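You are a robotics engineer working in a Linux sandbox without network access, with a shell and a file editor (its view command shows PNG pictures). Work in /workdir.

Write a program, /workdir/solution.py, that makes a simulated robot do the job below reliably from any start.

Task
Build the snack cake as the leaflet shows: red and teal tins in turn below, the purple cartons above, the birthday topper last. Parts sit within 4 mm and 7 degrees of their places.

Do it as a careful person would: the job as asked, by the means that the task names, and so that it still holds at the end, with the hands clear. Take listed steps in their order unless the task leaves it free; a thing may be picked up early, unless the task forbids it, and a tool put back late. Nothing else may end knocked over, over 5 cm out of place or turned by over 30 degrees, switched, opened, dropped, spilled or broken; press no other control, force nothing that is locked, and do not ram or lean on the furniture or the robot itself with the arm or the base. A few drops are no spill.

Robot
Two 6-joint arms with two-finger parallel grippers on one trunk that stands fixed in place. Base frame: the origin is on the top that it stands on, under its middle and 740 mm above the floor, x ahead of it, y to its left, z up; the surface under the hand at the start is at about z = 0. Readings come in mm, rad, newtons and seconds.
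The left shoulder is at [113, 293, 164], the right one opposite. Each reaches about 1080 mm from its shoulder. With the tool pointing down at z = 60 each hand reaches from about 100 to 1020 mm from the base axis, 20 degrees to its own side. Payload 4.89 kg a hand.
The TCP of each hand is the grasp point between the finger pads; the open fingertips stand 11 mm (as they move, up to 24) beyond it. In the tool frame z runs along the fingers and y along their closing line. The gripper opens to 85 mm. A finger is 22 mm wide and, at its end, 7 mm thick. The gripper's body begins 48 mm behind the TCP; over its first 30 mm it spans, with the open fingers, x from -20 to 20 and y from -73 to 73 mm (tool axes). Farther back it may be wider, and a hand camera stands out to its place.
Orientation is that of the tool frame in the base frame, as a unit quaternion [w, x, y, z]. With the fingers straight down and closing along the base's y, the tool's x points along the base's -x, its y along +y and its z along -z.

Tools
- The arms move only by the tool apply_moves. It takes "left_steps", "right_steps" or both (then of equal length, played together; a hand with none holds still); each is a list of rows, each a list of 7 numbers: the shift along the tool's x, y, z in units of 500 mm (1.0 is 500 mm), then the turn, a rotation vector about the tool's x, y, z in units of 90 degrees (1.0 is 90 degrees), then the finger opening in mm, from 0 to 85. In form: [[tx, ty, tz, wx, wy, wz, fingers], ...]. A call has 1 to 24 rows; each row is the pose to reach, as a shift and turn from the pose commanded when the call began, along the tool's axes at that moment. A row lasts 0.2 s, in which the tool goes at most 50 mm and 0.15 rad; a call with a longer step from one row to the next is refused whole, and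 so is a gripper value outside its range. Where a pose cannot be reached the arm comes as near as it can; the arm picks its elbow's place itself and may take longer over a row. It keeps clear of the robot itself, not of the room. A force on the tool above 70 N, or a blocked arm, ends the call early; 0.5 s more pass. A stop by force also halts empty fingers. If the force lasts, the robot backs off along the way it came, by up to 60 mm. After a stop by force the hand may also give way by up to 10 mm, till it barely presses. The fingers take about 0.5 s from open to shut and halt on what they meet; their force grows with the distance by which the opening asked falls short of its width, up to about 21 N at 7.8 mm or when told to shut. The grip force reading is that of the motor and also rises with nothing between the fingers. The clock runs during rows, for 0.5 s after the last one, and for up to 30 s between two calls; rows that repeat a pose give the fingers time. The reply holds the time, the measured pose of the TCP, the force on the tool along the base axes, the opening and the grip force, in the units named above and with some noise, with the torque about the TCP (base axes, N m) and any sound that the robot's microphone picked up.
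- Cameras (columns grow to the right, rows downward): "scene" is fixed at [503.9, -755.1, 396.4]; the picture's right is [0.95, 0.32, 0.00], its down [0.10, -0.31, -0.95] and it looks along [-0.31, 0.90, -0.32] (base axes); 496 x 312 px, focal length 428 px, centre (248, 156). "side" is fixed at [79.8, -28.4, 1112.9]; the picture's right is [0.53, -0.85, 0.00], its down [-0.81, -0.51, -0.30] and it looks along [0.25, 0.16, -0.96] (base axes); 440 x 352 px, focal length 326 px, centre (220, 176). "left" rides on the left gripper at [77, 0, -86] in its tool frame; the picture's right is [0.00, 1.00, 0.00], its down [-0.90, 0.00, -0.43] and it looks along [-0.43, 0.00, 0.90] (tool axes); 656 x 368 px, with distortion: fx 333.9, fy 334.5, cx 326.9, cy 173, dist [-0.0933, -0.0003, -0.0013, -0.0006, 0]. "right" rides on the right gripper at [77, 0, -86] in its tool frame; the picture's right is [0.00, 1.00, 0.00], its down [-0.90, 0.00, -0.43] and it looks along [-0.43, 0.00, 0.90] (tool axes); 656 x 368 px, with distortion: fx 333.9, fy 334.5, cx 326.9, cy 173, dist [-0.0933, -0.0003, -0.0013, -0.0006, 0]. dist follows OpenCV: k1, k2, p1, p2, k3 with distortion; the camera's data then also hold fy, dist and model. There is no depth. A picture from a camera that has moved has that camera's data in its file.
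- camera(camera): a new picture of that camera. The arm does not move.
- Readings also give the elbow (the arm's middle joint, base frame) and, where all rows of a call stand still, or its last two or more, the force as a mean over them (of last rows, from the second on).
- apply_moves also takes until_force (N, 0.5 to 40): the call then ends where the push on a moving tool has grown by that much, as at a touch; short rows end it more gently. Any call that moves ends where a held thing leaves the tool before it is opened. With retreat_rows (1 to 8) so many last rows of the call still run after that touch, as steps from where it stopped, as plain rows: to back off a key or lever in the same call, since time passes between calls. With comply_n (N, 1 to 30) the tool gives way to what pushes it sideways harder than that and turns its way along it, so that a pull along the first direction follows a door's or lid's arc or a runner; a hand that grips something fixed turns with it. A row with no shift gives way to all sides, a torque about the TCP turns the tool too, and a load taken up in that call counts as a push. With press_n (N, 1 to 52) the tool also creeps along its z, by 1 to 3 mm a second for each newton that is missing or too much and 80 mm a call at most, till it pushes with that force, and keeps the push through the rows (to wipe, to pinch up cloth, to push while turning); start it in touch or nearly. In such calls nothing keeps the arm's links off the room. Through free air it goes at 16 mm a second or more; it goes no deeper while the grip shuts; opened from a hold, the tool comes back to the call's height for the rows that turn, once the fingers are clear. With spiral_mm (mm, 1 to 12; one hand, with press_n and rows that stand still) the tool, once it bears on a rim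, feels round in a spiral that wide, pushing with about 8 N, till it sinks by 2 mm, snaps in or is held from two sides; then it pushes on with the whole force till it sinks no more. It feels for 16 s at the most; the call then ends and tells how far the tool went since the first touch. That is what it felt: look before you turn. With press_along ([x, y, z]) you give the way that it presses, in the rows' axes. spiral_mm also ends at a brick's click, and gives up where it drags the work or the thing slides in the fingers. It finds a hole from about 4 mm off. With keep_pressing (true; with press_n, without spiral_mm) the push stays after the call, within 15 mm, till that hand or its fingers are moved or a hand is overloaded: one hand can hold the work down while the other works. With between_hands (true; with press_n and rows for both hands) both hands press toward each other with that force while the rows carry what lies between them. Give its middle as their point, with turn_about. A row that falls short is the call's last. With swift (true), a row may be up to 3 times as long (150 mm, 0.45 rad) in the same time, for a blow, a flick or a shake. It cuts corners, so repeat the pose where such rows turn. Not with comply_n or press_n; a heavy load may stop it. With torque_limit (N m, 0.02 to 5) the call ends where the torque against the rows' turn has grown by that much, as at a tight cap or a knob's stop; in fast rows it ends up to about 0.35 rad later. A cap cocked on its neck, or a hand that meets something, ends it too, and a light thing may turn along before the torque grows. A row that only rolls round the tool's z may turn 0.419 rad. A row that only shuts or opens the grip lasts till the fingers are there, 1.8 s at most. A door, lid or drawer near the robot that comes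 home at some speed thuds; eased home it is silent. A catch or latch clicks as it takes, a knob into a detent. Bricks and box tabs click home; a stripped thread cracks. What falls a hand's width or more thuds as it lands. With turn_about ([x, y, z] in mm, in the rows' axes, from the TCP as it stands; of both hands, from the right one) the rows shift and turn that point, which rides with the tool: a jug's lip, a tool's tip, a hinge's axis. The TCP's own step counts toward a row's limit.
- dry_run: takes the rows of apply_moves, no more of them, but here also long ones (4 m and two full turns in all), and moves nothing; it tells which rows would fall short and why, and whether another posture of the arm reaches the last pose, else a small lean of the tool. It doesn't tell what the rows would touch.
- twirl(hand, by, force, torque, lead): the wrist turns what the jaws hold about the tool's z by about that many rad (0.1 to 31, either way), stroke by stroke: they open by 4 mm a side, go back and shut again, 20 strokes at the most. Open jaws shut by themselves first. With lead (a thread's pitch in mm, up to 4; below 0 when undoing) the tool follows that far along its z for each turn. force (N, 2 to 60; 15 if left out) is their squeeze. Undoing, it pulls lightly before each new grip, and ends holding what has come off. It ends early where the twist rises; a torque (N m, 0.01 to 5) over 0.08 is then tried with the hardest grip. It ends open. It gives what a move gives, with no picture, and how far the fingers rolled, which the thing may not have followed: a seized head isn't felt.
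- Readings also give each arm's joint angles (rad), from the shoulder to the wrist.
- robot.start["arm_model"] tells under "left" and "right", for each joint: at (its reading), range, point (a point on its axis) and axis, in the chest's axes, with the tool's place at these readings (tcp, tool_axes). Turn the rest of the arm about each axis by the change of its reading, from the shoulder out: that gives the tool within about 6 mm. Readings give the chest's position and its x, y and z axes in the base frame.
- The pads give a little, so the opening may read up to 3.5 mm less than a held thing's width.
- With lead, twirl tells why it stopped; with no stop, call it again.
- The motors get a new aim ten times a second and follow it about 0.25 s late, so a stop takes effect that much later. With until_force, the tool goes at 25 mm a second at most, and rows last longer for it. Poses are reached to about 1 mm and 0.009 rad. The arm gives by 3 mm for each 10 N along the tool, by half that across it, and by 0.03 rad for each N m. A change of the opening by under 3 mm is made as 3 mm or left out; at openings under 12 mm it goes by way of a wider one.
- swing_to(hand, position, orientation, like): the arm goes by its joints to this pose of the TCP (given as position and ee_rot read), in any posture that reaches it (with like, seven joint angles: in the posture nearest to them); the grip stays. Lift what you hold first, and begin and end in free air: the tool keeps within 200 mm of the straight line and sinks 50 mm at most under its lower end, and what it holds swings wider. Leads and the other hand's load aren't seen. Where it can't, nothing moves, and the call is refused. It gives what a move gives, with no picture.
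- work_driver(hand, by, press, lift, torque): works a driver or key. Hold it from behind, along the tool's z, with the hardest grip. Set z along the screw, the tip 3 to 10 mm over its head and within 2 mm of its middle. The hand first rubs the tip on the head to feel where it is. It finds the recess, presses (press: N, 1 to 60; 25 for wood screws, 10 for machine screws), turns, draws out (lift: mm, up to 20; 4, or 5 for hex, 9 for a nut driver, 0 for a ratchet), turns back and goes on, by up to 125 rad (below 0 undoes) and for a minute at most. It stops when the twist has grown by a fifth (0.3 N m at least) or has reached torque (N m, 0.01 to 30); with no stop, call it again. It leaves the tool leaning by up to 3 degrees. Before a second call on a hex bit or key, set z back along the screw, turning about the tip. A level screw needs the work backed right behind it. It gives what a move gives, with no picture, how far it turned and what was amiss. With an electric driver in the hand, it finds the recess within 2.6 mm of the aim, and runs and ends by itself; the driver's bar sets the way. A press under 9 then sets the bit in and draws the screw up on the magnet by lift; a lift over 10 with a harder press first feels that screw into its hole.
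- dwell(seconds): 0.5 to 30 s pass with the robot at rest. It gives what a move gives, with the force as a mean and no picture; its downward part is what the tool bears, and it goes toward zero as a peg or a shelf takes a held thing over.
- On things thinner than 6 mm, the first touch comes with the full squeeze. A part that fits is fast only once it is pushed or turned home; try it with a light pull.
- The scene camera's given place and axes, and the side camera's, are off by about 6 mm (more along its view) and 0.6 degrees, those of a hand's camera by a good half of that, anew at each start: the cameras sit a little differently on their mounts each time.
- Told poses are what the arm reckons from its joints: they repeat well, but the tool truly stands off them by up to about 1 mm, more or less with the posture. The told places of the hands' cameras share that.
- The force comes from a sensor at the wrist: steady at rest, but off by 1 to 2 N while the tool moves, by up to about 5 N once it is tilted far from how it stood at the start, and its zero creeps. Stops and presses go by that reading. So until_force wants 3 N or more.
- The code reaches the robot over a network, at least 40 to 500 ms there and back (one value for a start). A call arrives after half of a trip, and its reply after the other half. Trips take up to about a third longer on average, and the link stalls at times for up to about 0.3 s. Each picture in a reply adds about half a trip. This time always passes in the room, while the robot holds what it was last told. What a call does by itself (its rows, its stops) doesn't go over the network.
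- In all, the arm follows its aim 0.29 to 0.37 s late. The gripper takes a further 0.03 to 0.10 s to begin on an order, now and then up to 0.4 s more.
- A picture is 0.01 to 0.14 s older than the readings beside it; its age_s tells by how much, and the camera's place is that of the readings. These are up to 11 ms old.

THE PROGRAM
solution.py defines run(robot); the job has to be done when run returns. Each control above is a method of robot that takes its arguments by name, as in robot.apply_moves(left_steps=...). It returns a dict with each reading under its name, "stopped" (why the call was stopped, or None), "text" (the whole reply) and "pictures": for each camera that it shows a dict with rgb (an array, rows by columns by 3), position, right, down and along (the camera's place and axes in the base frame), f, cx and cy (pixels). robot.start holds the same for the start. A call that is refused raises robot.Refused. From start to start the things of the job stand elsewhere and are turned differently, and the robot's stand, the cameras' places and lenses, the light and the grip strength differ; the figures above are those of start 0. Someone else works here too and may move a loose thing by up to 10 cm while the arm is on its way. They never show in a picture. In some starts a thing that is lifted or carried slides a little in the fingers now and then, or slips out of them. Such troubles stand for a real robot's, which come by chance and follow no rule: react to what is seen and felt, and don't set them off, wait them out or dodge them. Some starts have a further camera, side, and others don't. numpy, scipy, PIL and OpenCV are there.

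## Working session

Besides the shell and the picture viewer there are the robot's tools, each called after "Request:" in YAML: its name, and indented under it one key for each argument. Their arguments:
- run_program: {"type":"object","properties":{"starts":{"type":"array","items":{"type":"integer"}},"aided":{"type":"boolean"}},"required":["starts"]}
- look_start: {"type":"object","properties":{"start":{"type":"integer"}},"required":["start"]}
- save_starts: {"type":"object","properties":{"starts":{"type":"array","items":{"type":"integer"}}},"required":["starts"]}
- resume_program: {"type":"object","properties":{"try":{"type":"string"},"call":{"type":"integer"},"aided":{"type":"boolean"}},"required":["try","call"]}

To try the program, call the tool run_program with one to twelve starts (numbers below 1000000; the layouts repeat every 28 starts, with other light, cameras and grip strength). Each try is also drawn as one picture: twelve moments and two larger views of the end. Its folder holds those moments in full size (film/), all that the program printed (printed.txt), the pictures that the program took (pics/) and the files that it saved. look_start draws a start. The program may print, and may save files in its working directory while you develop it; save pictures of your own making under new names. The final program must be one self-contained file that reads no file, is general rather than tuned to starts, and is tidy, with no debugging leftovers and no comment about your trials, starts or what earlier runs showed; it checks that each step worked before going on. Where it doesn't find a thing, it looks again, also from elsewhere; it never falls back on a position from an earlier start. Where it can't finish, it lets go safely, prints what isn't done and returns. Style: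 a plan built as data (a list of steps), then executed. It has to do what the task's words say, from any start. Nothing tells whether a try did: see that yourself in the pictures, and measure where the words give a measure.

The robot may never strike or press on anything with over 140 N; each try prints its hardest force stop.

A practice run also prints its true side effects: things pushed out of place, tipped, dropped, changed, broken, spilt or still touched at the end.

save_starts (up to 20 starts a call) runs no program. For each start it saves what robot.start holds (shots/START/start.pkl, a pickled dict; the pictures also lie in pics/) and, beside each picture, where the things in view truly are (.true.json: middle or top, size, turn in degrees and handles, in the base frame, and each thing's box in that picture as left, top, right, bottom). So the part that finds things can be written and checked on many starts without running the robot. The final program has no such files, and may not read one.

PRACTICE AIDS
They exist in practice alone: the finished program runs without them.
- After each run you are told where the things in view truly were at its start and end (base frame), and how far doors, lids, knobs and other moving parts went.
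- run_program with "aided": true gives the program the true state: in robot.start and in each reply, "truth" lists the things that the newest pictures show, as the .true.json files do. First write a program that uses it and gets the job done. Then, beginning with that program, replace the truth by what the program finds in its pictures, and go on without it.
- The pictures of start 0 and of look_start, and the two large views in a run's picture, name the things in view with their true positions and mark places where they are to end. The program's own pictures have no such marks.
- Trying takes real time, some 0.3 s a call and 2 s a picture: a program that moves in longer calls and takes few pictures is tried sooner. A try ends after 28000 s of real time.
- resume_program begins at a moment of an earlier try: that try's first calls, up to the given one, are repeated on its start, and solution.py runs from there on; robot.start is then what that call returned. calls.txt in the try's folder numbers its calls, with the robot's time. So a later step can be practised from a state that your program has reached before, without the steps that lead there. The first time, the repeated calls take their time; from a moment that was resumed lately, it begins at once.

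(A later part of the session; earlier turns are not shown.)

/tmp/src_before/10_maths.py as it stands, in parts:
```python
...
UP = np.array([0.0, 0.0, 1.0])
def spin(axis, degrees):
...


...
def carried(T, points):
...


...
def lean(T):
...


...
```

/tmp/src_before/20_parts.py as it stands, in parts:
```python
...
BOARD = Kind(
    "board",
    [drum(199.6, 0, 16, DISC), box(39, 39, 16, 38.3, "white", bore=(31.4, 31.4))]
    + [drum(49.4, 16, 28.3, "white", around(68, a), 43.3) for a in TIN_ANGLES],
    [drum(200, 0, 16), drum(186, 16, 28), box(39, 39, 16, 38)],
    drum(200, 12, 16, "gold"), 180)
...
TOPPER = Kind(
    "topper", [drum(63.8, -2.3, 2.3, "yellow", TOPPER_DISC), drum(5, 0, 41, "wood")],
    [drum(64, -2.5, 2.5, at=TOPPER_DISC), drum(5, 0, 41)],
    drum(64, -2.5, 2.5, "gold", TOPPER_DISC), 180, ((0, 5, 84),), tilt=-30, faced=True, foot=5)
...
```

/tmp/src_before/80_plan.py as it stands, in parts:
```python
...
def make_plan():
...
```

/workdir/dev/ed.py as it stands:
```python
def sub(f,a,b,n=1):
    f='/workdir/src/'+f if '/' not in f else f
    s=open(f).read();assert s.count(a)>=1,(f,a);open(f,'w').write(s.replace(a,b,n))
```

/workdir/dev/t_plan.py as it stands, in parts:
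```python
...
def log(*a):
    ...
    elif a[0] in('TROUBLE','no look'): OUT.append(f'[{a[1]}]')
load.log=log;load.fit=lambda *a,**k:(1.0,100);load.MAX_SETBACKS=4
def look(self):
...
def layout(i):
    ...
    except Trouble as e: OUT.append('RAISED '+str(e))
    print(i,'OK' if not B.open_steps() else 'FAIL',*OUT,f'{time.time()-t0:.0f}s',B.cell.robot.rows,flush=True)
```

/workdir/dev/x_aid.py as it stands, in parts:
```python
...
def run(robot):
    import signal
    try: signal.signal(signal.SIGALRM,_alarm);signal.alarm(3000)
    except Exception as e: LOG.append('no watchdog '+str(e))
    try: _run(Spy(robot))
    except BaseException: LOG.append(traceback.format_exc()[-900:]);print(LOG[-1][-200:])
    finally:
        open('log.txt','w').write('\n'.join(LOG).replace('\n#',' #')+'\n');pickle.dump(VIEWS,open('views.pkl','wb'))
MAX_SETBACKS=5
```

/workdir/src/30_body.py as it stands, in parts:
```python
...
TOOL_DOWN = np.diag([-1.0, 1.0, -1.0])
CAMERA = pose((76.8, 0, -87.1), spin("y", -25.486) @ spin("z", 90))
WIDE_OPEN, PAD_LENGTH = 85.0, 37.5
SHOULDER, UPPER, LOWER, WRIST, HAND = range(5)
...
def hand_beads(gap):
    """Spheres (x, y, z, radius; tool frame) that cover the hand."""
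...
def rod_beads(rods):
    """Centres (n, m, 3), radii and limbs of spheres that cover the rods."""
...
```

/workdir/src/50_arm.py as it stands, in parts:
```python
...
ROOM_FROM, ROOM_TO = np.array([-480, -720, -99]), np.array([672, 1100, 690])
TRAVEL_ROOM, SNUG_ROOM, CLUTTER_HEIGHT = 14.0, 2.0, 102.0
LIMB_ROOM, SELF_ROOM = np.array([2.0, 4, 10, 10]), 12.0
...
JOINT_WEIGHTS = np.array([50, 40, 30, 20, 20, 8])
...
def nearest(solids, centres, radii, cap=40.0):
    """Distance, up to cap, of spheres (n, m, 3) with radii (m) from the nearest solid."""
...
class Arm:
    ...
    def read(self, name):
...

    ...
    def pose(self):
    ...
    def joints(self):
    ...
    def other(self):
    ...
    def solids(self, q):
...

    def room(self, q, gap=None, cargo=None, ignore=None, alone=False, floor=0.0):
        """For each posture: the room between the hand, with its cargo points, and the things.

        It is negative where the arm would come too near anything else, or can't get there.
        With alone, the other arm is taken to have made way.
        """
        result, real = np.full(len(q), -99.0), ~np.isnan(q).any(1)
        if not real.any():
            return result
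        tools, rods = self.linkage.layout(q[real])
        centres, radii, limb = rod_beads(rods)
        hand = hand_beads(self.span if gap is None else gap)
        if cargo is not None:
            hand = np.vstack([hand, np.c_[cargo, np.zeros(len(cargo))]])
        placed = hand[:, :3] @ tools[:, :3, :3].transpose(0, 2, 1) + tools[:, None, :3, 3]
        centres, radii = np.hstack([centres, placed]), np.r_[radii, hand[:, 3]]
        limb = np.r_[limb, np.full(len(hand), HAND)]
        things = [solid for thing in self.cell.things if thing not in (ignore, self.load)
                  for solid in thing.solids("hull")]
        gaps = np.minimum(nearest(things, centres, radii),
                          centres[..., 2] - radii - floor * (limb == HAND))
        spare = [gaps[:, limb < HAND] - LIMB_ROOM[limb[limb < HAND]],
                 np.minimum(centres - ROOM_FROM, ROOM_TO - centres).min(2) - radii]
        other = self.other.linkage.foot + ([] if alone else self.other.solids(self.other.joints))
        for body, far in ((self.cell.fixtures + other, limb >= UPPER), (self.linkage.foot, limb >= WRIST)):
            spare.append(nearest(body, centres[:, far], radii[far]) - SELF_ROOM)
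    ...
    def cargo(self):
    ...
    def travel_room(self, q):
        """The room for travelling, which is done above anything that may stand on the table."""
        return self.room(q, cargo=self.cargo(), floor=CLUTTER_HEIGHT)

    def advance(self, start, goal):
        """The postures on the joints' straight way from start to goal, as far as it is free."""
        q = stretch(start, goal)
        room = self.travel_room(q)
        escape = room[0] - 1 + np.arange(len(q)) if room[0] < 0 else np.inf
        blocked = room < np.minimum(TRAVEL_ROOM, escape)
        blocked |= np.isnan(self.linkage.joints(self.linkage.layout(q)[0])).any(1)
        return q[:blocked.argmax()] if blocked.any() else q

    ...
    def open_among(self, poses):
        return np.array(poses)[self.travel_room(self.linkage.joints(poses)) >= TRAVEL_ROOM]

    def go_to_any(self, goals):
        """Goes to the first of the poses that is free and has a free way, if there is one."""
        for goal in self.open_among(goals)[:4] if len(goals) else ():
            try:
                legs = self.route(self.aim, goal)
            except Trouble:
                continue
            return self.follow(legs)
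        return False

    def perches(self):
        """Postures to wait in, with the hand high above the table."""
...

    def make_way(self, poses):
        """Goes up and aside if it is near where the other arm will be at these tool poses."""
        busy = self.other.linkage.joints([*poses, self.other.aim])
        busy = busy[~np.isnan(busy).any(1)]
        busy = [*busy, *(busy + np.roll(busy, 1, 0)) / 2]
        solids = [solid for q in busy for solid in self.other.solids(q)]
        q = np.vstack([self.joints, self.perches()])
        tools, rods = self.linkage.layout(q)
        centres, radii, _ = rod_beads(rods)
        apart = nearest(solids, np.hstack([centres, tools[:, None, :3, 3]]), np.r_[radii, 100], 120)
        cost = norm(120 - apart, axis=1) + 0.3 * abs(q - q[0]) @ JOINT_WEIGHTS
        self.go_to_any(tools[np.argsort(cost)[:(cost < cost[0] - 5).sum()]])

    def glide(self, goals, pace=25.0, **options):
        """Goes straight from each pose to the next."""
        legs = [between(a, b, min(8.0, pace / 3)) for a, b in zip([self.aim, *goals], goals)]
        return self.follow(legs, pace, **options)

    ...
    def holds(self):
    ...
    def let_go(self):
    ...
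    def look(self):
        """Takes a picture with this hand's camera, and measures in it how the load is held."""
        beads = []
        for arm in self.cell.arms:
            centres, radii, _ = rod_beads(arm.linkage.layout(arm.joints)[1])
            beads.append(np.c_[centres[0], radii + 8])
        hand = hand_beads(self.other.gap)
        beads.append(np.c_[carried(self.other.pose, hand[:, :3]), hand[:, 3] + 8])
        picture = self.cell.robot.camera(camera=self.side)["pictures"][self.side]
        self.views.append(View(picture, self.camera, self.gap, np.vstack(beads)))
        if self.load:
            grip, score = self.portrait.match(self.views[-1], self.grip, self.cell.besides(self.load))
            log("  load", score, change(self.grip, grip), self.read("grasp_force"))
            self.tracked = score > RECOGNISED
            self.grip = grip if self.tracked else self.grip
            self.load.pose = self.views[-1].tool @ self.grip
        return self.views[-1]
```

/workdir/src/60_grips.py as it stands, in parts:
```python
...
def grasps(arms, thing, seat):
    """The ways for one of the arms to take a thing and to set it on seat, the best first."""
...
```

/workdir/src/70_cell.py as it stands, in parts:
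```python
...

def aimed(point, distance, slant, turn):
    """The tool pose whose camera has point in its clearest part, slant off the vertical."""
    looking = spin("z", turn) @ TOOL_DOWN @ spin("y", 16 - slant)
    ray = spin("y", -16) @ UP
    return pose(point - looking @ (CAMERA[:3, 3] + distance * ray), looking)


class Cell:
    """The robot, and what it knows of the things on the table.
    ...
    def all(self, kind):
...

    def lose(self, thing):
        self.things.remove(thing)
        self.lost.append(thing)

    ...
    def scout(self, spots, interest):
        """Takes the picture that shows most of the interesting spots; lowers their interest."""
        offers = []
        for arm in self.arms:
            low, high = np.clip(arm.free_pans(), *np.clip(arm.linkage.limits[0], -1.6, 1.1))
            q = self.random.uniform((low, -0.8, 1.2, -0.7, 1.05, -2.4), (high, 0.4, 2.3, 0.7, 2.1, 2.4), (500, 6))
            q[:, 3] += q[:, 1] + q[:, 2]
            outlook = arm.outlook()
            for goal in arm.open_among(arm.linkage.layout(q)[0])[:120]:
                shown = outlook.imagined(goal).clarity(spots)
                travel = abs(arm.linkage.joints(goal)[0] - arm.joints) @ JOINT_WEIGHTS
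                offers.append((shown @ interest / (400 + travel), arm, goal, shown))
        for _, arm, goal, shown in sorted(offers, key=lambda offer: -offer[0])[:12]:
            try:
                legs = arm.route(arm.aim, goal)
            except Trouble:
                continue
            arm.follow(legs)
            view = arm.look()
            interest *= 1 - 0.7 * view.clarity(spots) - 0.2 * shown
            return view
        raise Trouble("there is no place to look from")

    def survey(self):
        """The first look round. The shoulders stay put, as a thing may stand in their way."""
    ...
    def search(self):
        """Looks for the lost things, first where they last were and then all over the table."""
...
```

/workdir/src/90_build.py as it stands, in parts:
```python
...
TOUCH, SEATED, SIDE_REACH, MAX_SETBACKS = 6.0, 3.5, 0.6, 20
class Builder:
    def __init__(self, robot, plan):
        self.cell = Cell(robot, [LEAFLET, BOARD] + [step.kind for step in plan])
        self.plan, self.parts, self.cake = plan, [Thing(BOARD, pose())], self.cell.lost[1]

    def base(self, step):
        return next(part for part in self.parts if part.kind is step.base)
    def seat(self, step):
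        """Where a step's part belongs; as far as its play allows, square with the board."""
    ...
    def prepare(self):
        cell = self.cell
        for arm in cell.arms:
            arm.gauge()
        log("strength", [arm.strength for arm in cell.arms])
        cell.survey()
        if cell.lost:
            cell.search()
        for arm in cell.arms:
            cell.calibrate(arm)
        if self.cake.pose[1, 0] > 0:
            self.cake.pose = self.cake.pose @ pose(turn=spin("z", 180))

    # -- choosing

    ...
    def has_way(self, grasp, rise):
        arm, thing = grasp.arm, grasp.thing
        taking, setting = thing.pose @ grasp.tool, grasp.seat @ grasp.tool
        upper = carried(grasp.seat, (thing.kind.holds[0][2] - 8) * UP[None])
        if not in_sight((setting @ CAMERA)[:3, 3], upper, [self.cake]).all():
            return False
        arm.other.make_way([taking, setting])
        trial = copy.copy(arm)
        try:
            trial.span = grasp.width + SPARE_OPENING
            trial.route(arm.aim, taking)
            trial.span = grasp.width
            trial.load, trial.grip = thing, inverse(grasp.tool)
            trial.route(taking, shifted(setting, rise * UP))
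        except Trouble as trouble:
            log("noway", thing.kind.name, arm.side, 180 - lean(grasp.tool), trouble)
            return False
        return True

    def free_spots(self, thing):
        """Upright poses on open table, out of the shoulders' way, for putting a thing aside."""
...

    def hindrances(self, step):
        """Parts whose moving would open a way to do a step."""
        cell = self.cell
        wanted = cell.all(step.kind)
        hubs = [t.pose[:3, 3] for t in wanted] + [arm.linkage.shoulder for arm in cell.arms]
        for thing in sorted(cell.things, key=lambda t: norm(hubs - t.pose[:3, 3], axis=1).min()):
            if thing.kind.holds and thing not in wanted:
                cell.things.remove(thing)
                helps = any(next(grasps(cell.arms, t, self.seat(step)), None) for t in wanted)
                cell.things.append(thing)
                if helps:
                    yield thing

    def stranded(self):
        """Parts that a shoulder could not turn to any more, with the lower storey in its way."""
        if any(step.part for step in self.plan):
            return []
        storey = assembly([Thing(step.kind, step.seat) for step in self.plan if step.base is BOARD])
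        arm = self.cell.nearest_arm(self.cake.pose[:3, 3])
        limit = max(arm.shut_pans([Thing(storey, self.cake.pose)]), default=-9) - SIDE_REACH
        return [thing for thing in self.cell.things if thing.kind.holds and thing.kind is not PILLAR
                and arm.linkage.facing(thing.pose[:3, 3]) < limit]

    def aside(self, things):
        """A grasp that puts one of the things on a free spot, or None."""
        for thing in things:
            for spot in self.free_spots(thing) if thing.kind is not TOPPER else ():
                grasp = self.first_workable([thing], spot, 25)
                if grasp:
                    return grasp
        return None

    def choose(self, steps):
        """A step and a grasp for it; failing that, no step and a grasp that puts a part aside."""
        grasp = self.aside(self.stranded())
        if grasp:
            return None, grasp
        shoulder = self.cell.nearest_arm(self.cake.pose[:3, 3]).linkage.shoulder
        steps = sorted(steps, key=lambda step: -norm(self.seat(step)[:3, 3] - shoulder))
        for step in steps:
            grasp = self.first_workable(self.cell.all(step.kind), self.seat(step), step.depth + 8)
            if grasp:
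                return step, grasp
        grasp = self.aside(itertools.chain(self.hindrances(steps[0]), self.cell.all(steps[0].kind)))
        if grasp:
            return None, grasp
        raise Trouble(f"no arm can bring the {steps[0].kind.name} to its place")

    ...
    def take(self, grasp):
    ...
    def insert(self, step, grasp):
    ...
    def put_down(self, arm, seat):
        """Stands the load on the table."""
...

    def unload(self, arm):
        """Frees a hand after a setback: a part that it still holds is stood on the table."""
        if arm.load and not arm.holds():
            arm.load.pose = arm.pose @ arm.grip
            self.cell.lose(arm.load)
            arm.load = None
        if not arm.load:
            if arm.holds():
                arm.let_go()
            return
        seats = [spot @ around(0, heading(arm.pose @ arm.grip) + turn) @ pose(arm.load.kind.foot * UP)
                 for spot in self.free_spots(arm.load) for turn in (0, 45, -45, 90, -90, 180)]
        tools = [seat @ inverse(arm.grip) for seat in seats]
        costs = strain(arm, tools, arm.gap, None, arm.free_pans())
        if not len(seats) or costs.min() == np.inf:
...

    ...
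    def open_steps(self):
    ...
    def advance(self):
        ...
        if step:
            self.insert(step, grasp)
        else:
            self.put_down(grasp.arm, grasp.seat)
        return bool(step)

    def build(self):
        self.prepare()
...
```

```bash
cd /workdir/dev && python - <<'E'
from ed import sub
import re
f='50_arm.py'
s=open('/workdir/src/'+f).read()
a=s.index('    def make_way(');b=s.index('    def glide(')
s=s[:a]+'''    def make_way(self, poses):
        """Goes aside from where the other arm will be at these tool poses, if it can."""
        busy = self.other.linkage.joints(poses)
        busy = busy[~np.isnan(busy).any(1)]
        passing = (busy + np.vstack([self.other.joints, busy])[:-1]) / 2
        centres, radii, limb = self.other.beads(np.vstack([busy, passing]), WIDE_OPEN)
        q = self.perches()
        q = np.vstack([self.joints, q[self.travel_room(q) >= TRAVEL_ROOM]])
        apart = np.array([nearest(self.solids(posture), centres, radii, 110) for posture in q])
        cost = norm(110 - apart.min(1), axis=1) + abs(q - q[0]) @ JOINT_WEIGHTS
        cost[apart[:, :len(busy)].min((1, 2), initial=99) < SELF_ROOM] = np.inf
        better = np.argsort(cost)[:(cost < cost[0]).sum()]
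        return self.go_to_any(self.linkage.layout(q)[0][better]) or cost[0] < np.inf

'''+s[b:]
open('/workdir/src/'+f,'w').write(s)
sub(f,'centres, radii, limb = self.other.beads(','centres, radii, _ = self.other.beads(')
sub(f,'''    def room(self, q,''','''    def beads(self, q, gap, cargo=None):
        """Centres (n, m, 3), radii and limbs of spheres that cover the arm, its hand and cargo."""
        tools, rods = self.linkage.layout(q)
        centres, radii, limb = rod_beads(rods)
        hand = hand_beads(gap)
        if cargo is not None:
            hand = np.vstack([hand, np.c_[cargo, np.zeros(len(cargo))]])
        placed = hand[:, :3] @ tools[:, :3, :3].transpose(0, 2, 1) + tools[:, None, :3, 3]
        return np.hstack([centres, placed]), np.r_[radii, hand[:, 3]], np.r_[limb, [HAND] * len(hand)]

    def room(self, q,''')
sub(f,'''        tools, rods = self.linkage.layout(q[real])
        centres, radii, limb = rod_beads(rods)
        hand = hand_beads(self.span if gap is None else gap)
        if cargo is not None:
            hand = np.vstack([hand, np.c_[cargo, np.zeros(len(cargo))]])
        placed = hand[:, :3] @ tools[:, :3, :3].transpose(0, 2, 1) + tools[:, None, :3, 3]
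        centres, radii = np.hstack([centres, placed]), np.r_[radii, hand[:, 3]]
        limb = np.r_[limb, np.full(len(hand), HAND)]
''','''        rods = self.linkage.layout(q[real])[1]
        centres, radii, limb = self.beads(q[real], self.span if gap is None else gap, cargo)
''')
sub(f,'''        beads = []
        for arm in self.cell.arms:
            centres, radii, _ = rod_beads(arm.linkage.layout(arm.joints)[1])
            beads.append(np.c_[centres[0], radii + 8])
        hand = hand_beads(self.other.gap)
        beads.append(np.c_[carried(self.other.pose, hand[:, :3]), hand[:, 3] + 8])
''','''        beads = []
        for arm in self.cell.arms:
            centres, radii, limb = arm.beads(arm.joints, arm.gap)
            beads.append(np.c_[centres[0], radii + 8][(limb < HAND) | (arm is not self)])
''')
sub(f,'''        return np.array(poses)[self.travel_room(self.linkage.joints(poses)) >= TRAVEL_ROOM]''','''        return np.reshape(poses, (-1, 4, 4))[self.travel_room(self.linkage.joints(poses)) >= TRAVEL_ROOM]''')
sub(f,'''[:4] if len(goals) else ():''','''[:4]:''')
f='90_build.py'
sub(f,'''        arm.other.make_way([taking, setting])
        trial''','''        if not arm.other.make_way([taking, setting]):
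            log("noway", thing.kind.name, arm.side, 180 - lean(grasp.tool), "other")
            return False
        trial''')
s=open('/workdir/src/'+f).read()
a=s.index('    def hindrances(');b=s.index('    def stranded(')
s=s[:a]+'''    def hindrances(self, step):
        """Parts whose moving might open a way to do a step."""
        cell, wanted = self.cell, self.cell.all(step.kind)

        def feasible():
            return any(next(grasps(cell.arms, thing, self.seat(step)), None) for thing in wanted)

        hubs = [thing.pose[:3, 3] for thing in wanted] + [arm.linkage.shoulder for arm in cell.arms]
        others = [thing for thing in cell.things if thing.kind.holds and thing not in wanted]
        others.sort(key=lambda thing: norm(hubs - thing.pose[:3, 3], axis=1).min())
        for thing in () if feasible() else others:
            cell.things.remove(thing)
            helps = feasible()
            cell.things.append(thing)
            if helps:
                yield thing
        yield from wanted

'''+s[b:]
open('/workdir/src/'+f,'w').write(s)
sub(f,'''            for spot in self.free_spots(thing) if thing.kind is not TOPPER else ():
''','''            for spot in self.free_spots(thing) if thing.kind is not TOPPER and thing not in self.set_aside else ():
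''')
sub(f,'self.aside(itertools.chain(self.hindrances(steps[0]), self.cell.all(steps[0].kind)))','self.aside(self.hindrances(steps[0]))')
sub(f,'''self.cell.lost[1]
''','''self.cell.lost[1]
        self.set_aside = []
''')
sub(f,'''            self.insert(step, grasp)
        else:
            self.put_down(grasp.arm, grasp.seat)
''','''            self.insert(step, grasp)
            self.set_aside.clear()
        else:
            self.put_down(grasp.arm, grasp.seat)
            self.set_aside.append(grasp.thing)
''')
E
(OMP_NUM_THREADS=1 timeout 570 python t_plan.py 5 0 1 2 3 4 6 7 8 9 10 11 12 13 > /tmp/p1.txt 2>&1 & OMP_NUM_THREADS=1 timeout 570 python t_plan.py 14 15 16 17 18 19 20 21 22 23 24 25 26 27 > /tmp/p2.txt 2>&1; wait); cat /tmp/p1.txt /tmp/p2.txt | sed -E 's/ [a-z]{3}[LR]0\/[0-9]+//g'
```

```text
5 OK redL15/10 (-l0other) (-l0other) (-l0other) carR30/14 (-l0other) (-l0other) (-l0other) (-l15other) (-l15other) (-l15other) (-l15other) (-l15other) (-l15other) (-l30other) (-l30other) (-l30other) (-l30other) (-l30other) (-l30other) (-l45other) car>R15/9 topL30/5 47s 1647
0 OK redL45/17 carR45/17 topL30/5 42s 1690
1 OK redL30/12 (-l0other) (-l0other) (-l0other) carR30/16 topL30/5 39s 1590
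2 OK (-r0reach) redL15/7 teaL30/13 (-l0reach) topR15/10 topL30/6 37s 1555
3 OK teaL15/7 redL30/13 topL30/6 35s 1611
4 OK carR15/8 (-l0other) (-l0other) (-l0other) (-l15other) (-l15other) (-l15e way) (-l15other) (-l15e way) carR45/22 topL30/8 54s 1580
6 OK redL30/12 carL15/10 carL45/21 topL30/5 32s 1552
7 OK redL15/8 carR15/8 carR30/13 topL30/6 35s 1495
8 OK redL30/12 topL30/5 33s 1550
9 OK red>L0/3 pilL15/7 redL15/7 redL30/12 teaL30/13 midL15/7 carL30/14 carL15/11 carL30/14 topL15/10 topL30/5 27s 1669
10 OK pilL15/7 redL15/10 carL30/12 (-l0other) (-l0other) (-l0other) (-l15other) (-l15other) (-l15other) (-l15other) (-l15other) (-l15other) carR60/22 topR15/12 topL30/6 30s 1689
11 OK pilL45/16 redL30/14 topL30/15 topL30/5 28s 1582
12 OK redL15/7 redL15/8 topR30/15 topL30/6 28s 1506
13 OK teaL15/9 carL45/20 carL45/21 topL30/5 25s 1579
14 OK teaL30/12 redL15/8 teaL15/9 (-l0other) topL30/5 44s 1536
15 OK teaL15/7 topR15/11 topL30/5 39s 1610
16 OK (-l0other) (-l0other) (-l0other) carR45/17 topL30/5 37s 1544
17 OK (-r15other) (-r15other) (-r15other) (-r15other) pilR30/14 (-r15other) teaL45/18 (-l0reach) carR45/21 topL30/6 36s 1636
18 OK tea>L0/3 pilL15/7 redL15/10 topL45/10 32s 1642
19 OK teaL15/9 (-l0reach) (-l0reach) carR15/8 topR30/6 35s 1556
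20 OK topL30/5 32s 1486
21 OK pilL15/7 carR15/9 topR15/11 topL30/5 33s 1572
22 OK pilL45/16 teaL30/11 redL30/13 topL30/6 34s 1576
23 OK pilL30/11 carR15/8 topL30/5 31s 1481
24 OK redL30/12 (-l0other) (-l0other) (-l0other) carR45/17 topR30/7 30s 1645
25 OK carR15/8 carR30/14 topL30/5 29s 1564
26 OK carR15/8 (-l0other) carR30/15 (-l0other) (-l0other) (-l0other) carR45/18 topL30/5 39s 1616
27 OK carR30/12 carR15/11 topL30/6 35s 1625
```

```bash
cd /workdir/dev && python - <<'E'
from ed import sub
f='50_arm.py'
sub(f,'floor=CLUTTER_HEIGHT)','floor=self.cell.clutter_height())')
sub(f,'TRAVEL_ROOM, SNUG_ROOM, CLUTTER_HEIGHT = 14.0, 2.0, 102.0','TRAVEL_ROOM, SNUG_ROOM = 14.0, 2.0')
sub(f,'''    def make_way(self''','''    def retire(self):
        """Goes to the nearest perch that is well away from all things."""
        q = self.perches()
        q = q[self.travel_room(q) > 2 * TRAVEL_ROOM]
        self.go_to_any(self.linkage.layout(q[np.argsort(abs(q - self.joints) @ JOINT_WEIGHTS)])[0])

    def make_way(self''')
f='70_cell.py'
sub(f,'''

def aimed(point, distance, slant, turn):
    """The tool pose whose camera has point in its clearest part, slant off the vertical."""
    looking = spin("z", turn) @ TOOL_DOWN @ spin("y", 16 - slant)
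    ray = spin("y", -16) @ UP
    return pose(point - looking @ (CAMERA[:3, 3] + distance * ray), looking)
''','''CLUTTER_HEIGHT = 102.0
''')
sub(f,'''    def lose(self''','''    def clutter_height(self):
        """How high a thing may stand where none is known to be."""
        tops = [s.frame[2, 3] + s.half[2] for t in self.lost if t.kind.tell is BOARD.tell for s in t.kind.hull]
        return max([CLUTTER_HEIGHT, *tops])

    def lose(self''')
sub(f,'''                offers.append((shown @ interest / (400 + travel), arm, goal, shown))''','''                offers.append((shown @ interest / (1200 * bool(arm.load) + 400 + travel), arm, goal, shown))''')
f='90_build.py'
s=open('/workdir/src/'+f).read()
a=s.index('    def unload(');b=s.index('        seats = [spot @')
s=s[:a]+'''    def feel(self, arm):
        """Notes if a load has fallen out of a hand, and opens fingers that have nothing to hold."""
        if arm.load and not arm.holds():
            arm.load.pose = arm.pose @ arm.grip
            self.cell.lose(arm.load)
            arm.load = None
        if not arm.load and arm.holds():
            arm.let_go()

    def unload(self, arm):
        """Stands a part that a hand still holds on the table."""
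'''+s[b:]
a=s.index('    def advance(')
s=s[:a]+'''    def recover(self):
        """After a setback: finds what is lost, and frees the hands."""
        for arm in self.cell.arms:
            self.feel(arm)
        if self.cell.lost:
            self.cell.search()
        for arm in self.cell.arms:
            if arm.load:
                self.unload(arm)

    def advance(self):
        """Does the next step, or what has to be done to make it possible."""
        cell = self.cell
        if not self.prepared:
            self.prepare()
        self.recover()
        step, grasp = self.choose(self.open_steps())
        log("==", grasp.thing.kind.name, bool(step), grasp.arm.side, grasp.cost, 180 - lean(grasp.tool), cell.reading["clock"])
        self.take(grasp)
        if step:
            self.insert(step, grasp)
            self.set_aside.clear()
        else:
            self.put_down(grasp.arm, grasp.seat)
            self.set_aside.append(grasp.thing)
        return bool(step)

    def leave(self, arm):
        """Frees a hand and takes it clear of the work."""
        for _ in range(3):
            try:
                self.feel(arm)
                if arm.load:
                    self.unload(arm)
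                return arm.retire()
            except Trouble as trouble:
                print(f"While leaving: {trouble}.")

    def build(self):
        setbacks = 0
        while self.open_steps() and setbacks < MAX_SETBACKS:
            try:
                setbacks += not self.advance()
            except Trouble as trouble:
                log("TROUBLE", trouble)
                print(f"Setback: {trouble}.")
                setbacks += 1
        for arm in self.cell.arms:
            self.leave(arm)
        missing = [step.kind.name for step in self.plan if not step.part]
        print("Not in place: " + ", ".join(missing) + "." if missing else "The cake is built.")
        log("END", missing, self.cell.reading["clock"])


def run(robot):
    Builder(robot, make_plan()).build()
'''
open('/workdir/src/'+f,'w').write(s)
sub(f,'        self.set_aside = []\n','        self.set_aside, self.prepared = [], False\n')
sub(f,'''        cell.survey()
        if cell.lost:''','''        if not any(arm.views for arm in cell.arms):
            cell.survey()
        if cell.lost:''')
sub(f,'''pose(turn=spin("z", 180))
''','''pose(turn=spin("z", 180))
        self.prepared = True
''')
sub('/workdir/dev/x_aid.py','signal.alarm(3000)','signal.alarm(9000)')
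sub('/workdir/dev/x_aid.py','MAX_SETBACKS=5','MAX_SETBACKS=7')
sub('/workdir/dev/t_plan.py',"load.log=log;","load.print=lambda *a:None;load.log=log;")
E
grep -n "aimed(" ../src/*.py; sed -i 's/^    print(i,/    sys.stdout.write("");__import__("builtins").print(i,/' t_plan.py; OMP_NUM_THREADS=1 python t_plan.py 20 && cd .. && ./build.sh dev/x_aid.py && (nohup sh -c 'for i in $(seq 1 40); do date; top -b -n1 | head -14 | tail -8; sleep 60; done' > /tmp/top.txt 2>&1 &)
```

```text
20 OK pilL0/2 redL0/2 teaL0/2 teaL0/3 redL0/3 redL0/4 teaL0/4 midR0/3 carR0/3 carR0/3 carR0/3 carR0/4 topR0/6 topL30/5 26s 1498
1847 solution.py
```

Request:
run_program:
  starts: [4,5,6,10,13,17]
  aided: true

```text
start 4: the program ran to its end; ended at 759 s after 333 calls; force stops 0; side effects: none; picture: runs/040_start4/film.png
truly, at the start (base frame, mm): round cake board middle [370.0, 92.0, 19.0], turned -174.0 degrees; square pillar middle [472.0, 335.0, 52.0], turned -108.0 degrees; red wafer roll tin middle [574.0, 333.0, 45.0], turned -179.0 degrees; teal wafer roll tin middle [321.0, 440.0, 45.0], turned -170.0 degrees; red wafer roll tin middle [222.0, 61.0, 45.0], turned 7.0 degrees; teal wafer roll tin middle [476.0, 277.0, 45.0], turned 88.0 degrees; red wafer roll tin middle [260.0, 301.0, 45.0], turned -19.0 degrees; teal wafer roll tin middle [168.0, 175.0, 45.0], turned 177.0 degrees; middle tier middle [308.0, -136.0, 42.0], turned -93.0 degrees; plum drop carton middle [580.0, -269.0, 31.0], turned -77.0 degrees; plum drop carton middle [171.0, 73.0, 31.0], turned -95.0 degrees; plum drop carton middle [208.0, -253.0, 31.0], turned -59.0 degrees; plum drop carton middle [189.0, -365.0, 31.0], turned -110.0 degrees; top tier middle [360.0, -363.0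, 22.0], turned 84.0 degrees; birthday topper middle [400.0, 273.0, 57.0], turned -104.0 degrees; ceiling light switch rocker middle [734.0, 400.0, 403.0], turned to 7.0 degrees (shut -7.0, open 7.0)
truly, at the end (base frame, mm): round cake board middle [370.0, 93.0, 19.0], turned -174.0 degrees; square pillar middle [370.0, 93.0, 68.0], turned -174.0 degrees; red wafer roll tin middle [410.0, 38.0, 61.0], turned 171.0 degrees; teal wafer roll tin middle [437.0, 100.0, 61.0], turned -165.0 degrees; red wafer roll tin middle [399.0, 155.0, 61.0], turned 13.0 degrees; teal wafer roll tin middle [342.0, 32.0, 61.0], turned 94.0 degrees; red wafer roll tin middle [303.0, 86.0, 61.0], turned -14.0 degrees; teal wafer roll tin middle [331.0, 149.0, 61.0], turned -177.0 degrees; middle tier middle [370.0, 93.0, 147.0], turned -85.0 degrees; plum drop carton middle [320.0, 88.0, 142.0], turned -85.0 degrees; plum drop carton middle [375.0, 43.0, 142.0], turned -175.0 degrees; plum drop carton middle [420.0, 97.0, 142.0], turned -85.0 degrees; plum drop carton middle [366.0, 143.0, 142.0], turned 5.0 degrees; top tier middle [370.0, 93.0, 197.0], turned 95.0 degrees; birthday topper middle [370.0, 93.0, 247.0], turned -175.0 degrees; leaflet middle [608.0, -9.0, 133.0], turned -88.0 degrees
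truly, parts that move: ceiling light switch rocker turns from -7 (shut) to 7 (open) degrees: 7 at the start, 7 to 7 on the way, 7 at the end
The cake is built.

start 5: the program ran to its end; ended at 681 s after 342 calls; force stops 0; side effects: none; picture: runs/040_start5/film.png
truly, at the start (base frame, mm): round cake board middle [360.0, 31.0, 19.0], turned -93.0 degrees; square pillar middle [152.0, 198.0, 52.0], turned 137.0 degrees; red wafer roll tin middle [117.0, 1.0, 45.0], turned 99.0 degrees; teal wafer roll tin middle [391.0, 447.0, 45.0], turned -111.0 degrees; red wafer roll tin middle [145.0, 87.0, 45.0], turned -84.0 degrees; teal wafer roll tin middle [406.0, 209.0, 45.0], turned -77.0 degrees; red wafer roll tin middle [226.0, 403.0, 45.0], turned -76.0 degrees; teal wafer roll tin middle [284.0, 247.0, 45.0], turned -97.0 degrees; middle tier middle [423.0, -184.0, 42.0], turned 15.0 degrees; plum drop carton middle [33.0, -256.0, 31.0], turned -78.0 degrees; plum drop carton middle [126.0, -117.0, 31.0], turned 23.0 degrees; plum drop carton middle [196.0, -146.0, 31.0], turned 112.0 degrees; plum drop carton middle [170.0, -281.0, 31.0], turned -151.0 degrees; top tier middle [371.0, -412.0, 22.0], turned 145.0 degrees; birthday topper middle [408.0, 305.0, 57.0], turned -55.0 degrees; leaflet middle [632.0, -12.0, 133.0], turned -90.0 degrees
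truly, at the end (base frame, mm): round cake board middle [360.0, 31.0, 19.0], turned -93.0 degrees; square pillar middle [360.0, 31.0, 68.0], turned 176.0 degrees; red wafer roll tin middle [357.0, -37.0, 61.0], turned 123.0 degrees; teal wafer roll tin middle [417.0, -6.0, 61.0], turned -115.0 degrees; red wafer roll tin middle [422.0, 61.0, 61.0], turned -86.0 degrees; teal wafer roll tin middle [300.0, 0.0, 61.0], turned -80.0 degrees; red wafer roll tin middle [303.0, 68.0, 61.0], turned -65.0 degrees; teal wafer roll tin middle [364.0, 98.0, 61.0], turned -101.0 degrees; middle tier middle [360.0, 31.0, 147.0], turned -3.0 degrees; plum drop carton middle [362.0, 81.0, 142.0], turned 177.0 degrees; plum drop carton middle [357.0, -19.0, 142.0], turned -3.0 degrees; plum drop carton middle [410.0, 29.0, 142.0], turned 86.0 degrees; plum drop carton middle [310.0, 33.0, 142.0], turned -93.0 degrees; top tier middle [360.0, 31.0, 197.0], turned 177.0 degrees; birthday topper middle [360.0, 29.0, 247.0], turned -93.0 degrees; leaflet middle [632.0, -12.0, 133.0], turned -90.0 degrees
Setback: the right arm was stopped: stopped in row 4 (right hand): the held thing left the tool; the commanded pose is now the measured one.
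Setback: the topper does not sit right.
Setback: no arm can bring the topper to its place.
Setback: no arm can bring the topper to its place.
Setback: no arm can bring the topper to its place.
Setback: no arm can bring the topper to its place.
Not in place: topper.

start 6: the program ran to its end; ended at 702 s after 296 calls; force stops 0; side effects: none; picture: runs/040_start6/film.png
truly, at the start (base frame, mm): round cake board middle [351.0, 502.0, 19.0], turned -84.0 degrees; square pillar middle [180.0, 618.0, 52.0], turned 7.0 degrees; red wafer roll tin middle [374.0, 854.0, 45.0], turned 99.0 degrees; teal wafer roll tin middle [601.0, 761.0, 45.0], turned 119.0 degrees; red wafer roll tin middle [107.0, 570.0, 45.0], turned -71.0 degrees; teal wafer roll tin middle [463.0, 736.0, 45.0], turned -143.0 degrees; red wafer roll tin middle [162.0, 806.0, 45.0], turned -23.0 degrees; teal wafer roll tin middle [248.0, 811.0, 45.0], turned 59.0 degrees; middle tier middle [441.0, 293.0, 42.0], turned 179.0 degrees; plum drop carton middle [288.0, 198.0, 31.0], turned -18.0 degrees; plum drop carton middle [478.0, 177.0, 31.0], turned 125.0 degrees; plum drop carton middle [150.0, 301.0, 31.0], turned 55.0 degrees; plum drop carton middle [220.0, 331.0, 31.0], turned 16.0 degrees; top tier middle [151.0, 128.0, 22.0], turned 112.0 degrees; birthday topper middle [358.0, 715.0, 57.0], turned -50.0 degrees; topper holder middle [358.0, 715.0, 15.0], turned 130.0 degrees
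truly, at the end (base frame, mm): round cake board middle [351.0, 502.0, 19.0], turned -84.0 degrees; square pillar middle [180.0, 618.0, 52.0], turned 7.0 degrees; red wafer roll tin middle [374.0, 854.0, 45.0], turned 99.0 degrees; teal wafer roll tin middle [601.0, 761.0, 45.0], turned 119.0 degrees; red wafer roll tin middle [107.0, 570.0, 45.0], turned -71.0 degrees; teal wafer roll tin middle [463.0, 736.0, 45.0], turned -143.0 degrees; red wafer roll tin middle [162.0, 806.0, 45.0], turned -23.0 degrees; teal wafer roll tin middle [248.0, 811.0, 45.0], turned 59.0 degrees; middle tier middle [441.0, 293.0, 42.0], turned 179.0 degrees; plum drop carton middle [288.0, 198.0, 31.0], turned -18.0 degrees; plum drop carton middle [478.0, 177.0, 31.0], turned 125.0 degrees; plum drop carton middle [150.0, 301.0, 31.0], turned 55.0 degrees; plum drop carton middle [220.0, 331.0, 31.0], turned 16.0 degrees; top tier middle [151.0, 128.0, 22.0], turned 112.0 degrees; birthday topper middle [358.0, 715.0, 57.0], turned -50.0 degrees; yellow t-shirt middle [307.0, -319.0, 32.0], its own corners (two of the hem, then the upper outer ends) [[386.0, -315.0, 1.0], [314.0, -323.0, 1.0], [258.0, -221.0, 1.0], [362.0, -396.0, 1.0]], the middle of its top edge [223.0, -297.0, 5.0], 20% lying open
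truly, parts that move: ceiling light switch rocker turns from -7 (shut) to 7 (open) degrees: 7 at the start, 7 to 7 on the way, 7 at the end
Setback: can't find the leaflet.
Setback: can't find the leaflet.
Setback: can't find the leaflet.
Setback: can't find the leaflet.
Setback: can't find the leaflet.
Setback: can't find the leaflet.
Setback: can't find the leaflet.
Not in place: pillar, red tin, teal tin, red tin, teal tin, red tin, teal tin, middle tier, carton, carton, carton, carton, top tier, topper.

start 10: the program ran to its end; ended at 624 s after 289 calls; force stops 0; side effects: cake tin2 is still touched; picture: runs/040_start10/film.png
truly, at the start (base frame, mm): round cake board middle [301.0, 197.0, 19.0], turned -94.0 degrees; square pillar middle [218.0, 548.0, 52.0], turned -110.0 degrees; red wafer roll tin middle [145.0, 94.0, 45.0], turned 131.0 degrees; teal wafer roll tin middle [562.0, 421.0, 45.0], turned -3.0 degrees; red wafer roll tin middle [233.0, 442.0, 45.0], turned 45.0 degrees; teal wafer roll tin middle [277.0, 350.0, 45.0], turned -157.0 degrees; red wafer roll tin middle [386.0, 369.0, 45.0], turned -47.0 degrees; teal wafer roll tin middle [315.0, 570.0, 45.0], turned 6.0 degrees; middle tier middle [314.0, -20.0, 42.0], turned -99.0 degrees; plum drop carton middle [98.0, 253.0, 31.0], turned -147.0 degrees; plum drop carton middle [181.0, -155.0, 31.0], turned 75.0 degrees; plum drop carton middle [379.0, -222.0, 31.0], turned -19.0 degrees; plum drop carton middle [47.0, -266.0, 31.0], turned -52.0 degrees; top tier middle [250.0, -255.0, 22.0], turned -95.0 degrees; birthday topper middle [354.0, 464.0, 57.0], turned -90.0 degrees; ceiling light switch rocker middle [684.0, 550.0, 403.0], turned to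 7.0 degrees (shut -7.0, open 7.0)
truly, at the end (base frame, mm): round cake board middle [316.0, 310.0, 19.0], turned -84.0 degrees; square pillar middle [316.0, 310.0, 68.0], turned -84.0 degrees; red wafer roll tin middle [371.0, 349.0, 61.0], turned -176.0 degrees; teal wafer roll tin middle [261.0, 269.0, 61.0], turned 3.0 degrees; red wafer roll tin middle [255.0, 337.0, 58.0], turned 50.0 degrees; teal wafer roll tin middle [309.0, 377.0, 61.0], turned -167.0 degrees; red wafer roll tin middle [323.0, 242.0, 61.0], turned -42.0 degrees; teal wafer roll tin middle [378.0, 282.0, 60.0], turned 14.0 degrees; middle tier middle [426.0, 419.0, 82.0], turned -92.0 degrees; plum drop carton middle [181.0, -155.0, 31.0], turned 75.0 degrees; plum drop carton middle [379.0, -222.0, 31.0], turned -19.0 degrees; plum drop carton middle [47.0, -266.0, 31.0], turned -52.0 degrees; top tier middle [250.0, -255.0, 22.0], turned -95.0 degrees; birthday topper middle [352.0, 466.0, 57.0], turned -107.0 degrees; door lever middle [722.0, 861.0, 281.0], turned to -0.0 degrees (shut 0.0, open 40.0); yellow t-shirt middle [257.0, -669.0, 32.0], its own corners (two of the hem, then the upper outer ends) [[336.0, -665.0, 1.0], [264.0, -673.0, 1.0], [208.0, -571.0, 1.0], [312.0, -746.0, 1.0]], the middle of its top edge [173.0, -647.0, 5.0], 20% lying open
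truly, parts that move: ceiling light switch rocker turns from -7 (shut) to 7 (open) degrees: 7 at the start, 7 to 7 on the way, 7 at the end; door lever turns from 0 (shut) to 40 (open) degrees: -0 at the start, -0 to -0 on the way, -0 at the end
Setback: the hand met something on its way down.
Setback: the part is not between the fingers.
Setback: the left arm was stopped: stopped in row 13 (left hand): the held thing left the tool; the commanded pose is now the measured one.
Setback: no arm can bring the middle tier to its place.
Setback: the left arm was stopped: stopped in row 3 (left hand): the arm was blocked; the commanded pose is now the measured one.
Setback: can't find the middle tier.
Setback: the left arm was stopped: stopped in row 12 (left hand): the arm was blocked; the commanded pose is now the measured one.
While leaving: the left arm was stopped: stopped in row 9 (left hand): the arm was blocked; the commanded pose is now the measured one.
Not in place: middle tier, carton, carton, carton, carton, top tier, topper.

start 13: the program ran to its end; ended at 729 s after 370 calls; force stops 0; side effects: none; picture: runs/040_start13/film.png
truly, at the start (base frame, mm): round cake board middle [335.0, 494.0, 19.0], turned -92.0 degrees; square pillar middle [117.0, 713.0, 52.0], turned -154.0 degrees; red wafer roll tin middle [390.0, 678.0, 45.0], turned 57.0 degrees; teal wafer roll tin middle [479.0, 485.0, 45.0], turned 177.0 degrees; red wafer roll tin middle [456.0, 944.0, 45.0], turned 101.0 degrees; teal wafer roll tin middle [106.0, 635.0, 45.0], turned 86.0 degrees; red wafer roll tin middle [295.0, 777.0, 45.0], turned -160.0 degrees; teal wafer roll tin middle [415.0, 869.0, 45.0], turned -86.0 degrees; middle tier middle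 [312.0, 243.0, 42.0], turned -10.0 degrees; plum drop carton middle [180.0, 121.0, 31.0], turned 4.0 degrees; plum drop carton middle [300.0, 76.0, 31.0], turned 133.0 degrees; plum drop carton middle [149.0, 538.0, 31.0], turned 30.0 degrees; plum drop carton middle [183.0, 372.0, 31.0], turned 104.0 degrees; top tier middle [523.0, 200.0, 22.0], turned -144.0 degrees; birthday topper middle [375.0, 778.0, 57.0], turned -111.0 degrees; topper holder middle [375.0, 778.0, 15.0], turned 69.0 degrees
truly, at the end (base frame, mm): round cake board middle [335.0, 493.0, 19.0], turned -92.0 degrees; square pillar middle [335.0, 493.0, 68.0], turned 178.0 degrees; red wafer roll tin middle [278.0, 529.0, 61.0], turned 56.0 degrees; teal wafer roll tin middle [276.0, 461.0, 61.0], turned 174.0 degrees; red wafer roll tin middle [333.0, 426.0, 61.0], turned 99.0 degrees; teal wafer roll tin middle [393.0, 458.0, 61.0], turned 114.0 degrees; red wafer roll tin middle [395.0, 525.0, 61.0], turned -161.0 degrees; teal wafer roll tin middle [338.0, 561.0, 61.0], turned -88.0 degrees; middle tier middle [335.0, 493.0, 147.0], turned -2.0 degrees; plum drop carton middle [336.0, 543.0, 142.0], turned 179.0 degrees; plum drop carton middle [384.0, 491.0, 142.0], turned 89.0 degrees; plum drop carton middle [333.0, 443.0, 142.0], turned -2.0 degrees; plum drop carton middle [285.0, 494.0, 142.0], turned -93.0 degrees; top tier middle [334.0, 493.0, 197.0], turned 178.0 degrees; birthday topper middle [336.0, 494.0, 247.0], turned -91.0 degrees; yellow t-shirt middle [307.0, -319.0, 32.0], its own corners (two of the hem, then the upper outer ends) [[386.0, -315.0, 1.0], [314.0, -323.0, 1.0], [258.0, -221.0, 1.0], [362.0, -396.0, 1.0]], the middle of its top edge [223.0, -297.0, 5.0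], 20% lying open
Setback: the carton does not go into its place.
The cake is built.

start 17: the program ran to its end; ended at 655 s after 326 calls; force stops 0; side effects: none; picture: runs/040_start17/film.png
truly, at the start (base frame, mm): round cake board middle [283.0, 39.0, 19.0], turned -91.0 degrees; square pillar middle [338.0, 470.0, 52.0], turned 170.0 degrees; red wafer roll tin middle [398.0, 345.0, 45.0], turned -113.0 degrees; teal wafer roll tin middle [318.0, 315.0, 45.0], turned 19.0 degrees; red wafer roll tin middle [59.0, 175.0, 45.0], turned 59.0 degrees; teal wafer roll tin middle [203.0, 227.0, 45.0], turned -4.0 degrees; red wafer roll tin middle [429.0, 181.0, 45.0], turned 55.0 degrees; teal wafer roll tin middle [145.0, 327.0, 45.0], turned 7.0 degrees; middle tier middle [318.0, -163.0, 42.0], turned -92.0 degrees; plum drop carton middle [93.0, -123.0, 31.0], turned 22.0 degrees; plum drop carton middle [70.0, -302.0, 31.0], turned 105.0 degrees; plum drop carton middle [255.0, -267.0, 31.0], turned -176.0 degrees; plum drop carton middle [137.0, 13.0, 31.0], turned 76.0 degrees; top tier middle [386.0, -325.0, 22.0], turned -91.0 degrees; birthday topper middle [339.0, 234.0, 57.0], turned -112.0 degrees; topper holder middle [339.0, 234.0, 15.0], turned 68.0 degrees
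truly, at the end (base frame, mm): round cake board middle [283.0, 39.0, 19.0], turned -91.0 degrees; square pillar middle [282.0, 39.0, 68.0], turned 179.0 degrees; red wafer roll tin middle [342.0, 71.0, 61.0], turned -114.0 degrees; teal wafer roll tin middle [340.0, 4.0, 61.0], turned 17.0 degrees; red wafer roll tin middle [225.0, 74.0, 61.0], turned 56.0 degrees; teal wafer roll tin middle [224.0, 6.0, 61.0], turned -6.0 degrees; red wafer roll tin middle [282.0, -29.0, 61.0], turned 24.0 degrees; teal wafer roll tin middle [285.0, 107.0, 61.0], turned 95.0 degrees; middle tier middle [282.0, 39.0, 148.0], turned -91.0 degrees; plum drop carton middle [332.0, 38.0, 142.0], turned -91.0 degrees; plum drop carton middle [70.0, -302.0, 31.0], turned 105.0 degrees; plum drop carton middle [232.0, 40.0, 142.0], turned -90.0 degrees; plum drop carton middle [281.0, -11.0, 142.0], turned -1.0 degrees; top tier middle [386.0, -325.0, 22.0], turned -91.0 degrees; birthday topper middle [339.0, 234.0, 57.0], turned -112.0 degrees; door middle [722.0, 1050.0, 259.0], turned to 0.0 degrees (shut 0.0, open 100.0)
truly, parts that move: door turns from 0 (shut) to 100 (open) degrees: 0 at the start, 0 to 0 on the way, 0 at the end
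Setback: the right arm can't reach.
Setback: the right arm fell short.
Setback: the right arm fell short.
Setback: the right arm fell short.
Setback: the right arm fell short.
Setback: the right arm fell short.
Setback: the right arm fell short.
Not in place: carton, top tier, topper.
```

```bash
cd /workdir && python dev/sum.py 40 && sed -n 10,28p /tmp/top.txt; du -sh runs; df -h /workdir | tail -1
```

```text
040_start10 [25.1, 26.7] | pilL15 | teaL [the hand met something on its way down @23] | teaL | redL | redL ~0.90(2,0,1,3d) | teaL | teaL | redL15 ~0.88(-4,0,14,0d) | midL gone middle tier [314.45 -18.48  -0.41] [the part is not between the fingers @67] | midL [the left arm was stopped: stopped in row 13 (left hand): the h @72] ~0.01(0,0,0,0d) ~0.04(0,0,0,0d) ~-0.00(0,0,0,0d) gone middle tier [510. 460.   0.] [no arm can bring the middle tier to its place @76] gone topper [355.69 464.38   4.69] [the left arm was stopped: stopped in row 3 (left hand): the ar @90] [can't find the middle tier @105] [the left arm was stopped: stopped in row 12 (left hand): the a @107] END ['middle tier', 'carton', 'carton', 'carton', 'carton', 'top tier', 'topper'] 623.50
040_start13 [23.3, 22.7] | pilL | redL | teaL | teaL | redL | redL | teaL15 | midL | carL | carL | carL45 miss(8,1d@91) ~0.91(-1,0,-4,3d) miss(8,3d@94) miss(7,2d@97) miss(7,1d@100) miss(7,1d@103) [the carton does not go into its place @103] | carL | carL45 | toptiL | topL30 END [] 729.40
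040_start17 [34.0, 33.5] | pilR15 [the right arm can't reach @16] | pilR30 | teaL | redL | redL | teaL | teaL45 | redL | midR | carL | carR | carR | carR45 [the right arm fell short @94] | carR45 [the right arm fell short @95] | carR45 [the right arm fell short @96] | carR45 [the right arm fell short @97] | carR45 [the right arm fell short @98] | carR45 [the right arm fell short @99] END ['carton', 'top tier', 'topper'] 655.30
040_start4 [24.6, 24.7] | pilL | redL miss(8,2d@31) | teaL | teaL | redL | redL | teaL | midL | carL | carR15 | carR45 | carL15 | toptiR | topL30 END [] 758.80
040_start5 [22.1, 19.9] | pilL | teaL | redR | redL | teaL | teaL | redL15 | midR | carR | carR | carR30 | car>R15 | carL | toptiR [the right arm was stopped: stopped in row 4 (right hand): the  @109] | toptiR ~0.75(-0,0,10,0d) | topL30 [the topper does not sit right @124] [no arm can bring the topper to its place @124] [no arm can bring the topper to its place @124] [no arm can bring the topper to its place @124] [no arm can bring the topper to its place @124] END ['topper'] 680.60
040_start6 [17.8, 17.5] [can't find the leaflet @28] [17.0, 16.6] [can't find the leaflet @43] [17.1, 16.8] gone pillar [182.48 622.2    0.  ] [can't find the leaflet @58] [14.4, 17.7] [can't find the leaflet @73] [16.2, 16.6] [can't find the leaflet @88] [17.6, 18.3] [can't find the leaflet @103] [17.1, 16.2] [can't find the leaflet @118] END ['pillar', 'red tin', 'teal tin', 'red tin', 'teal tin', 'red tin', 'teal tin', 'middle tier', 'carton', 'carton', 'carton', 'carton', 'top tier',
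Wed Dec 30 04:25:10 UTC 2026
  PID USER      PR  NI    VIRT    RES    SHR S  %CPU  %MEM     TIME+ COMMAND
    1 root      10 -10   74164  19808   9928 S   5.0   0.5   2:09.51 process_a+
    2 root      20   0       0      0      0 S   0.0   0.0   0:00.00 kthreadd
    3 root      20   0       0      0      0 S   0.0   0.0   0:00.00 pool_work+
    4 root       0 -20       0      0      0 I   0.0   0.0   0:00.00 kworker/R+
    5 root       0 -20       0      0      0 I   0.0   0.0   0:00.00 kworker/R+
    6 root       0 -20       0      0      0 I   0.0   0.0   0:00.00 kworker/R+
    7 root       0 -20       0      0      0 I   0.0   0.0   0:00.00 kworker/R+
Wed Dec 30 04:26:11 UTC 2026
  PID USER      PR  NI    VIRT    RES    SHR S  %CPU  %MEM     TIME+ COMMAND
 7557 agent     20   0  420256 112700  50884 S   5.0   2.8   0:14.26 python3.13
    1 root      10 -10   73248  19060   9928 S   0.0   0.5   2:09.79 process_a+
    2 root      20   0       0      0      0 S   0.0   0.0   0:00.00 kthreadd
    3 root      20   0       0      0      0 S   0.0   0.0   0:00.00 pool_work+
    4 root       0 -20       0      0      0 I   0.0   0.0   0:00.00 kworker/R+
    5 root       0 -20       0      0      0 I   0.0   0.0   0:00.00 kworker/R+
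    6 root       0 -20       0      0      0 I   0.0   0.0   0:00.00 kworker/R+
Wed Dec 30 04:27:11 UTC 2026
2.5G	runs
/dev/vda        252G  4.1G   78G   5% /
```

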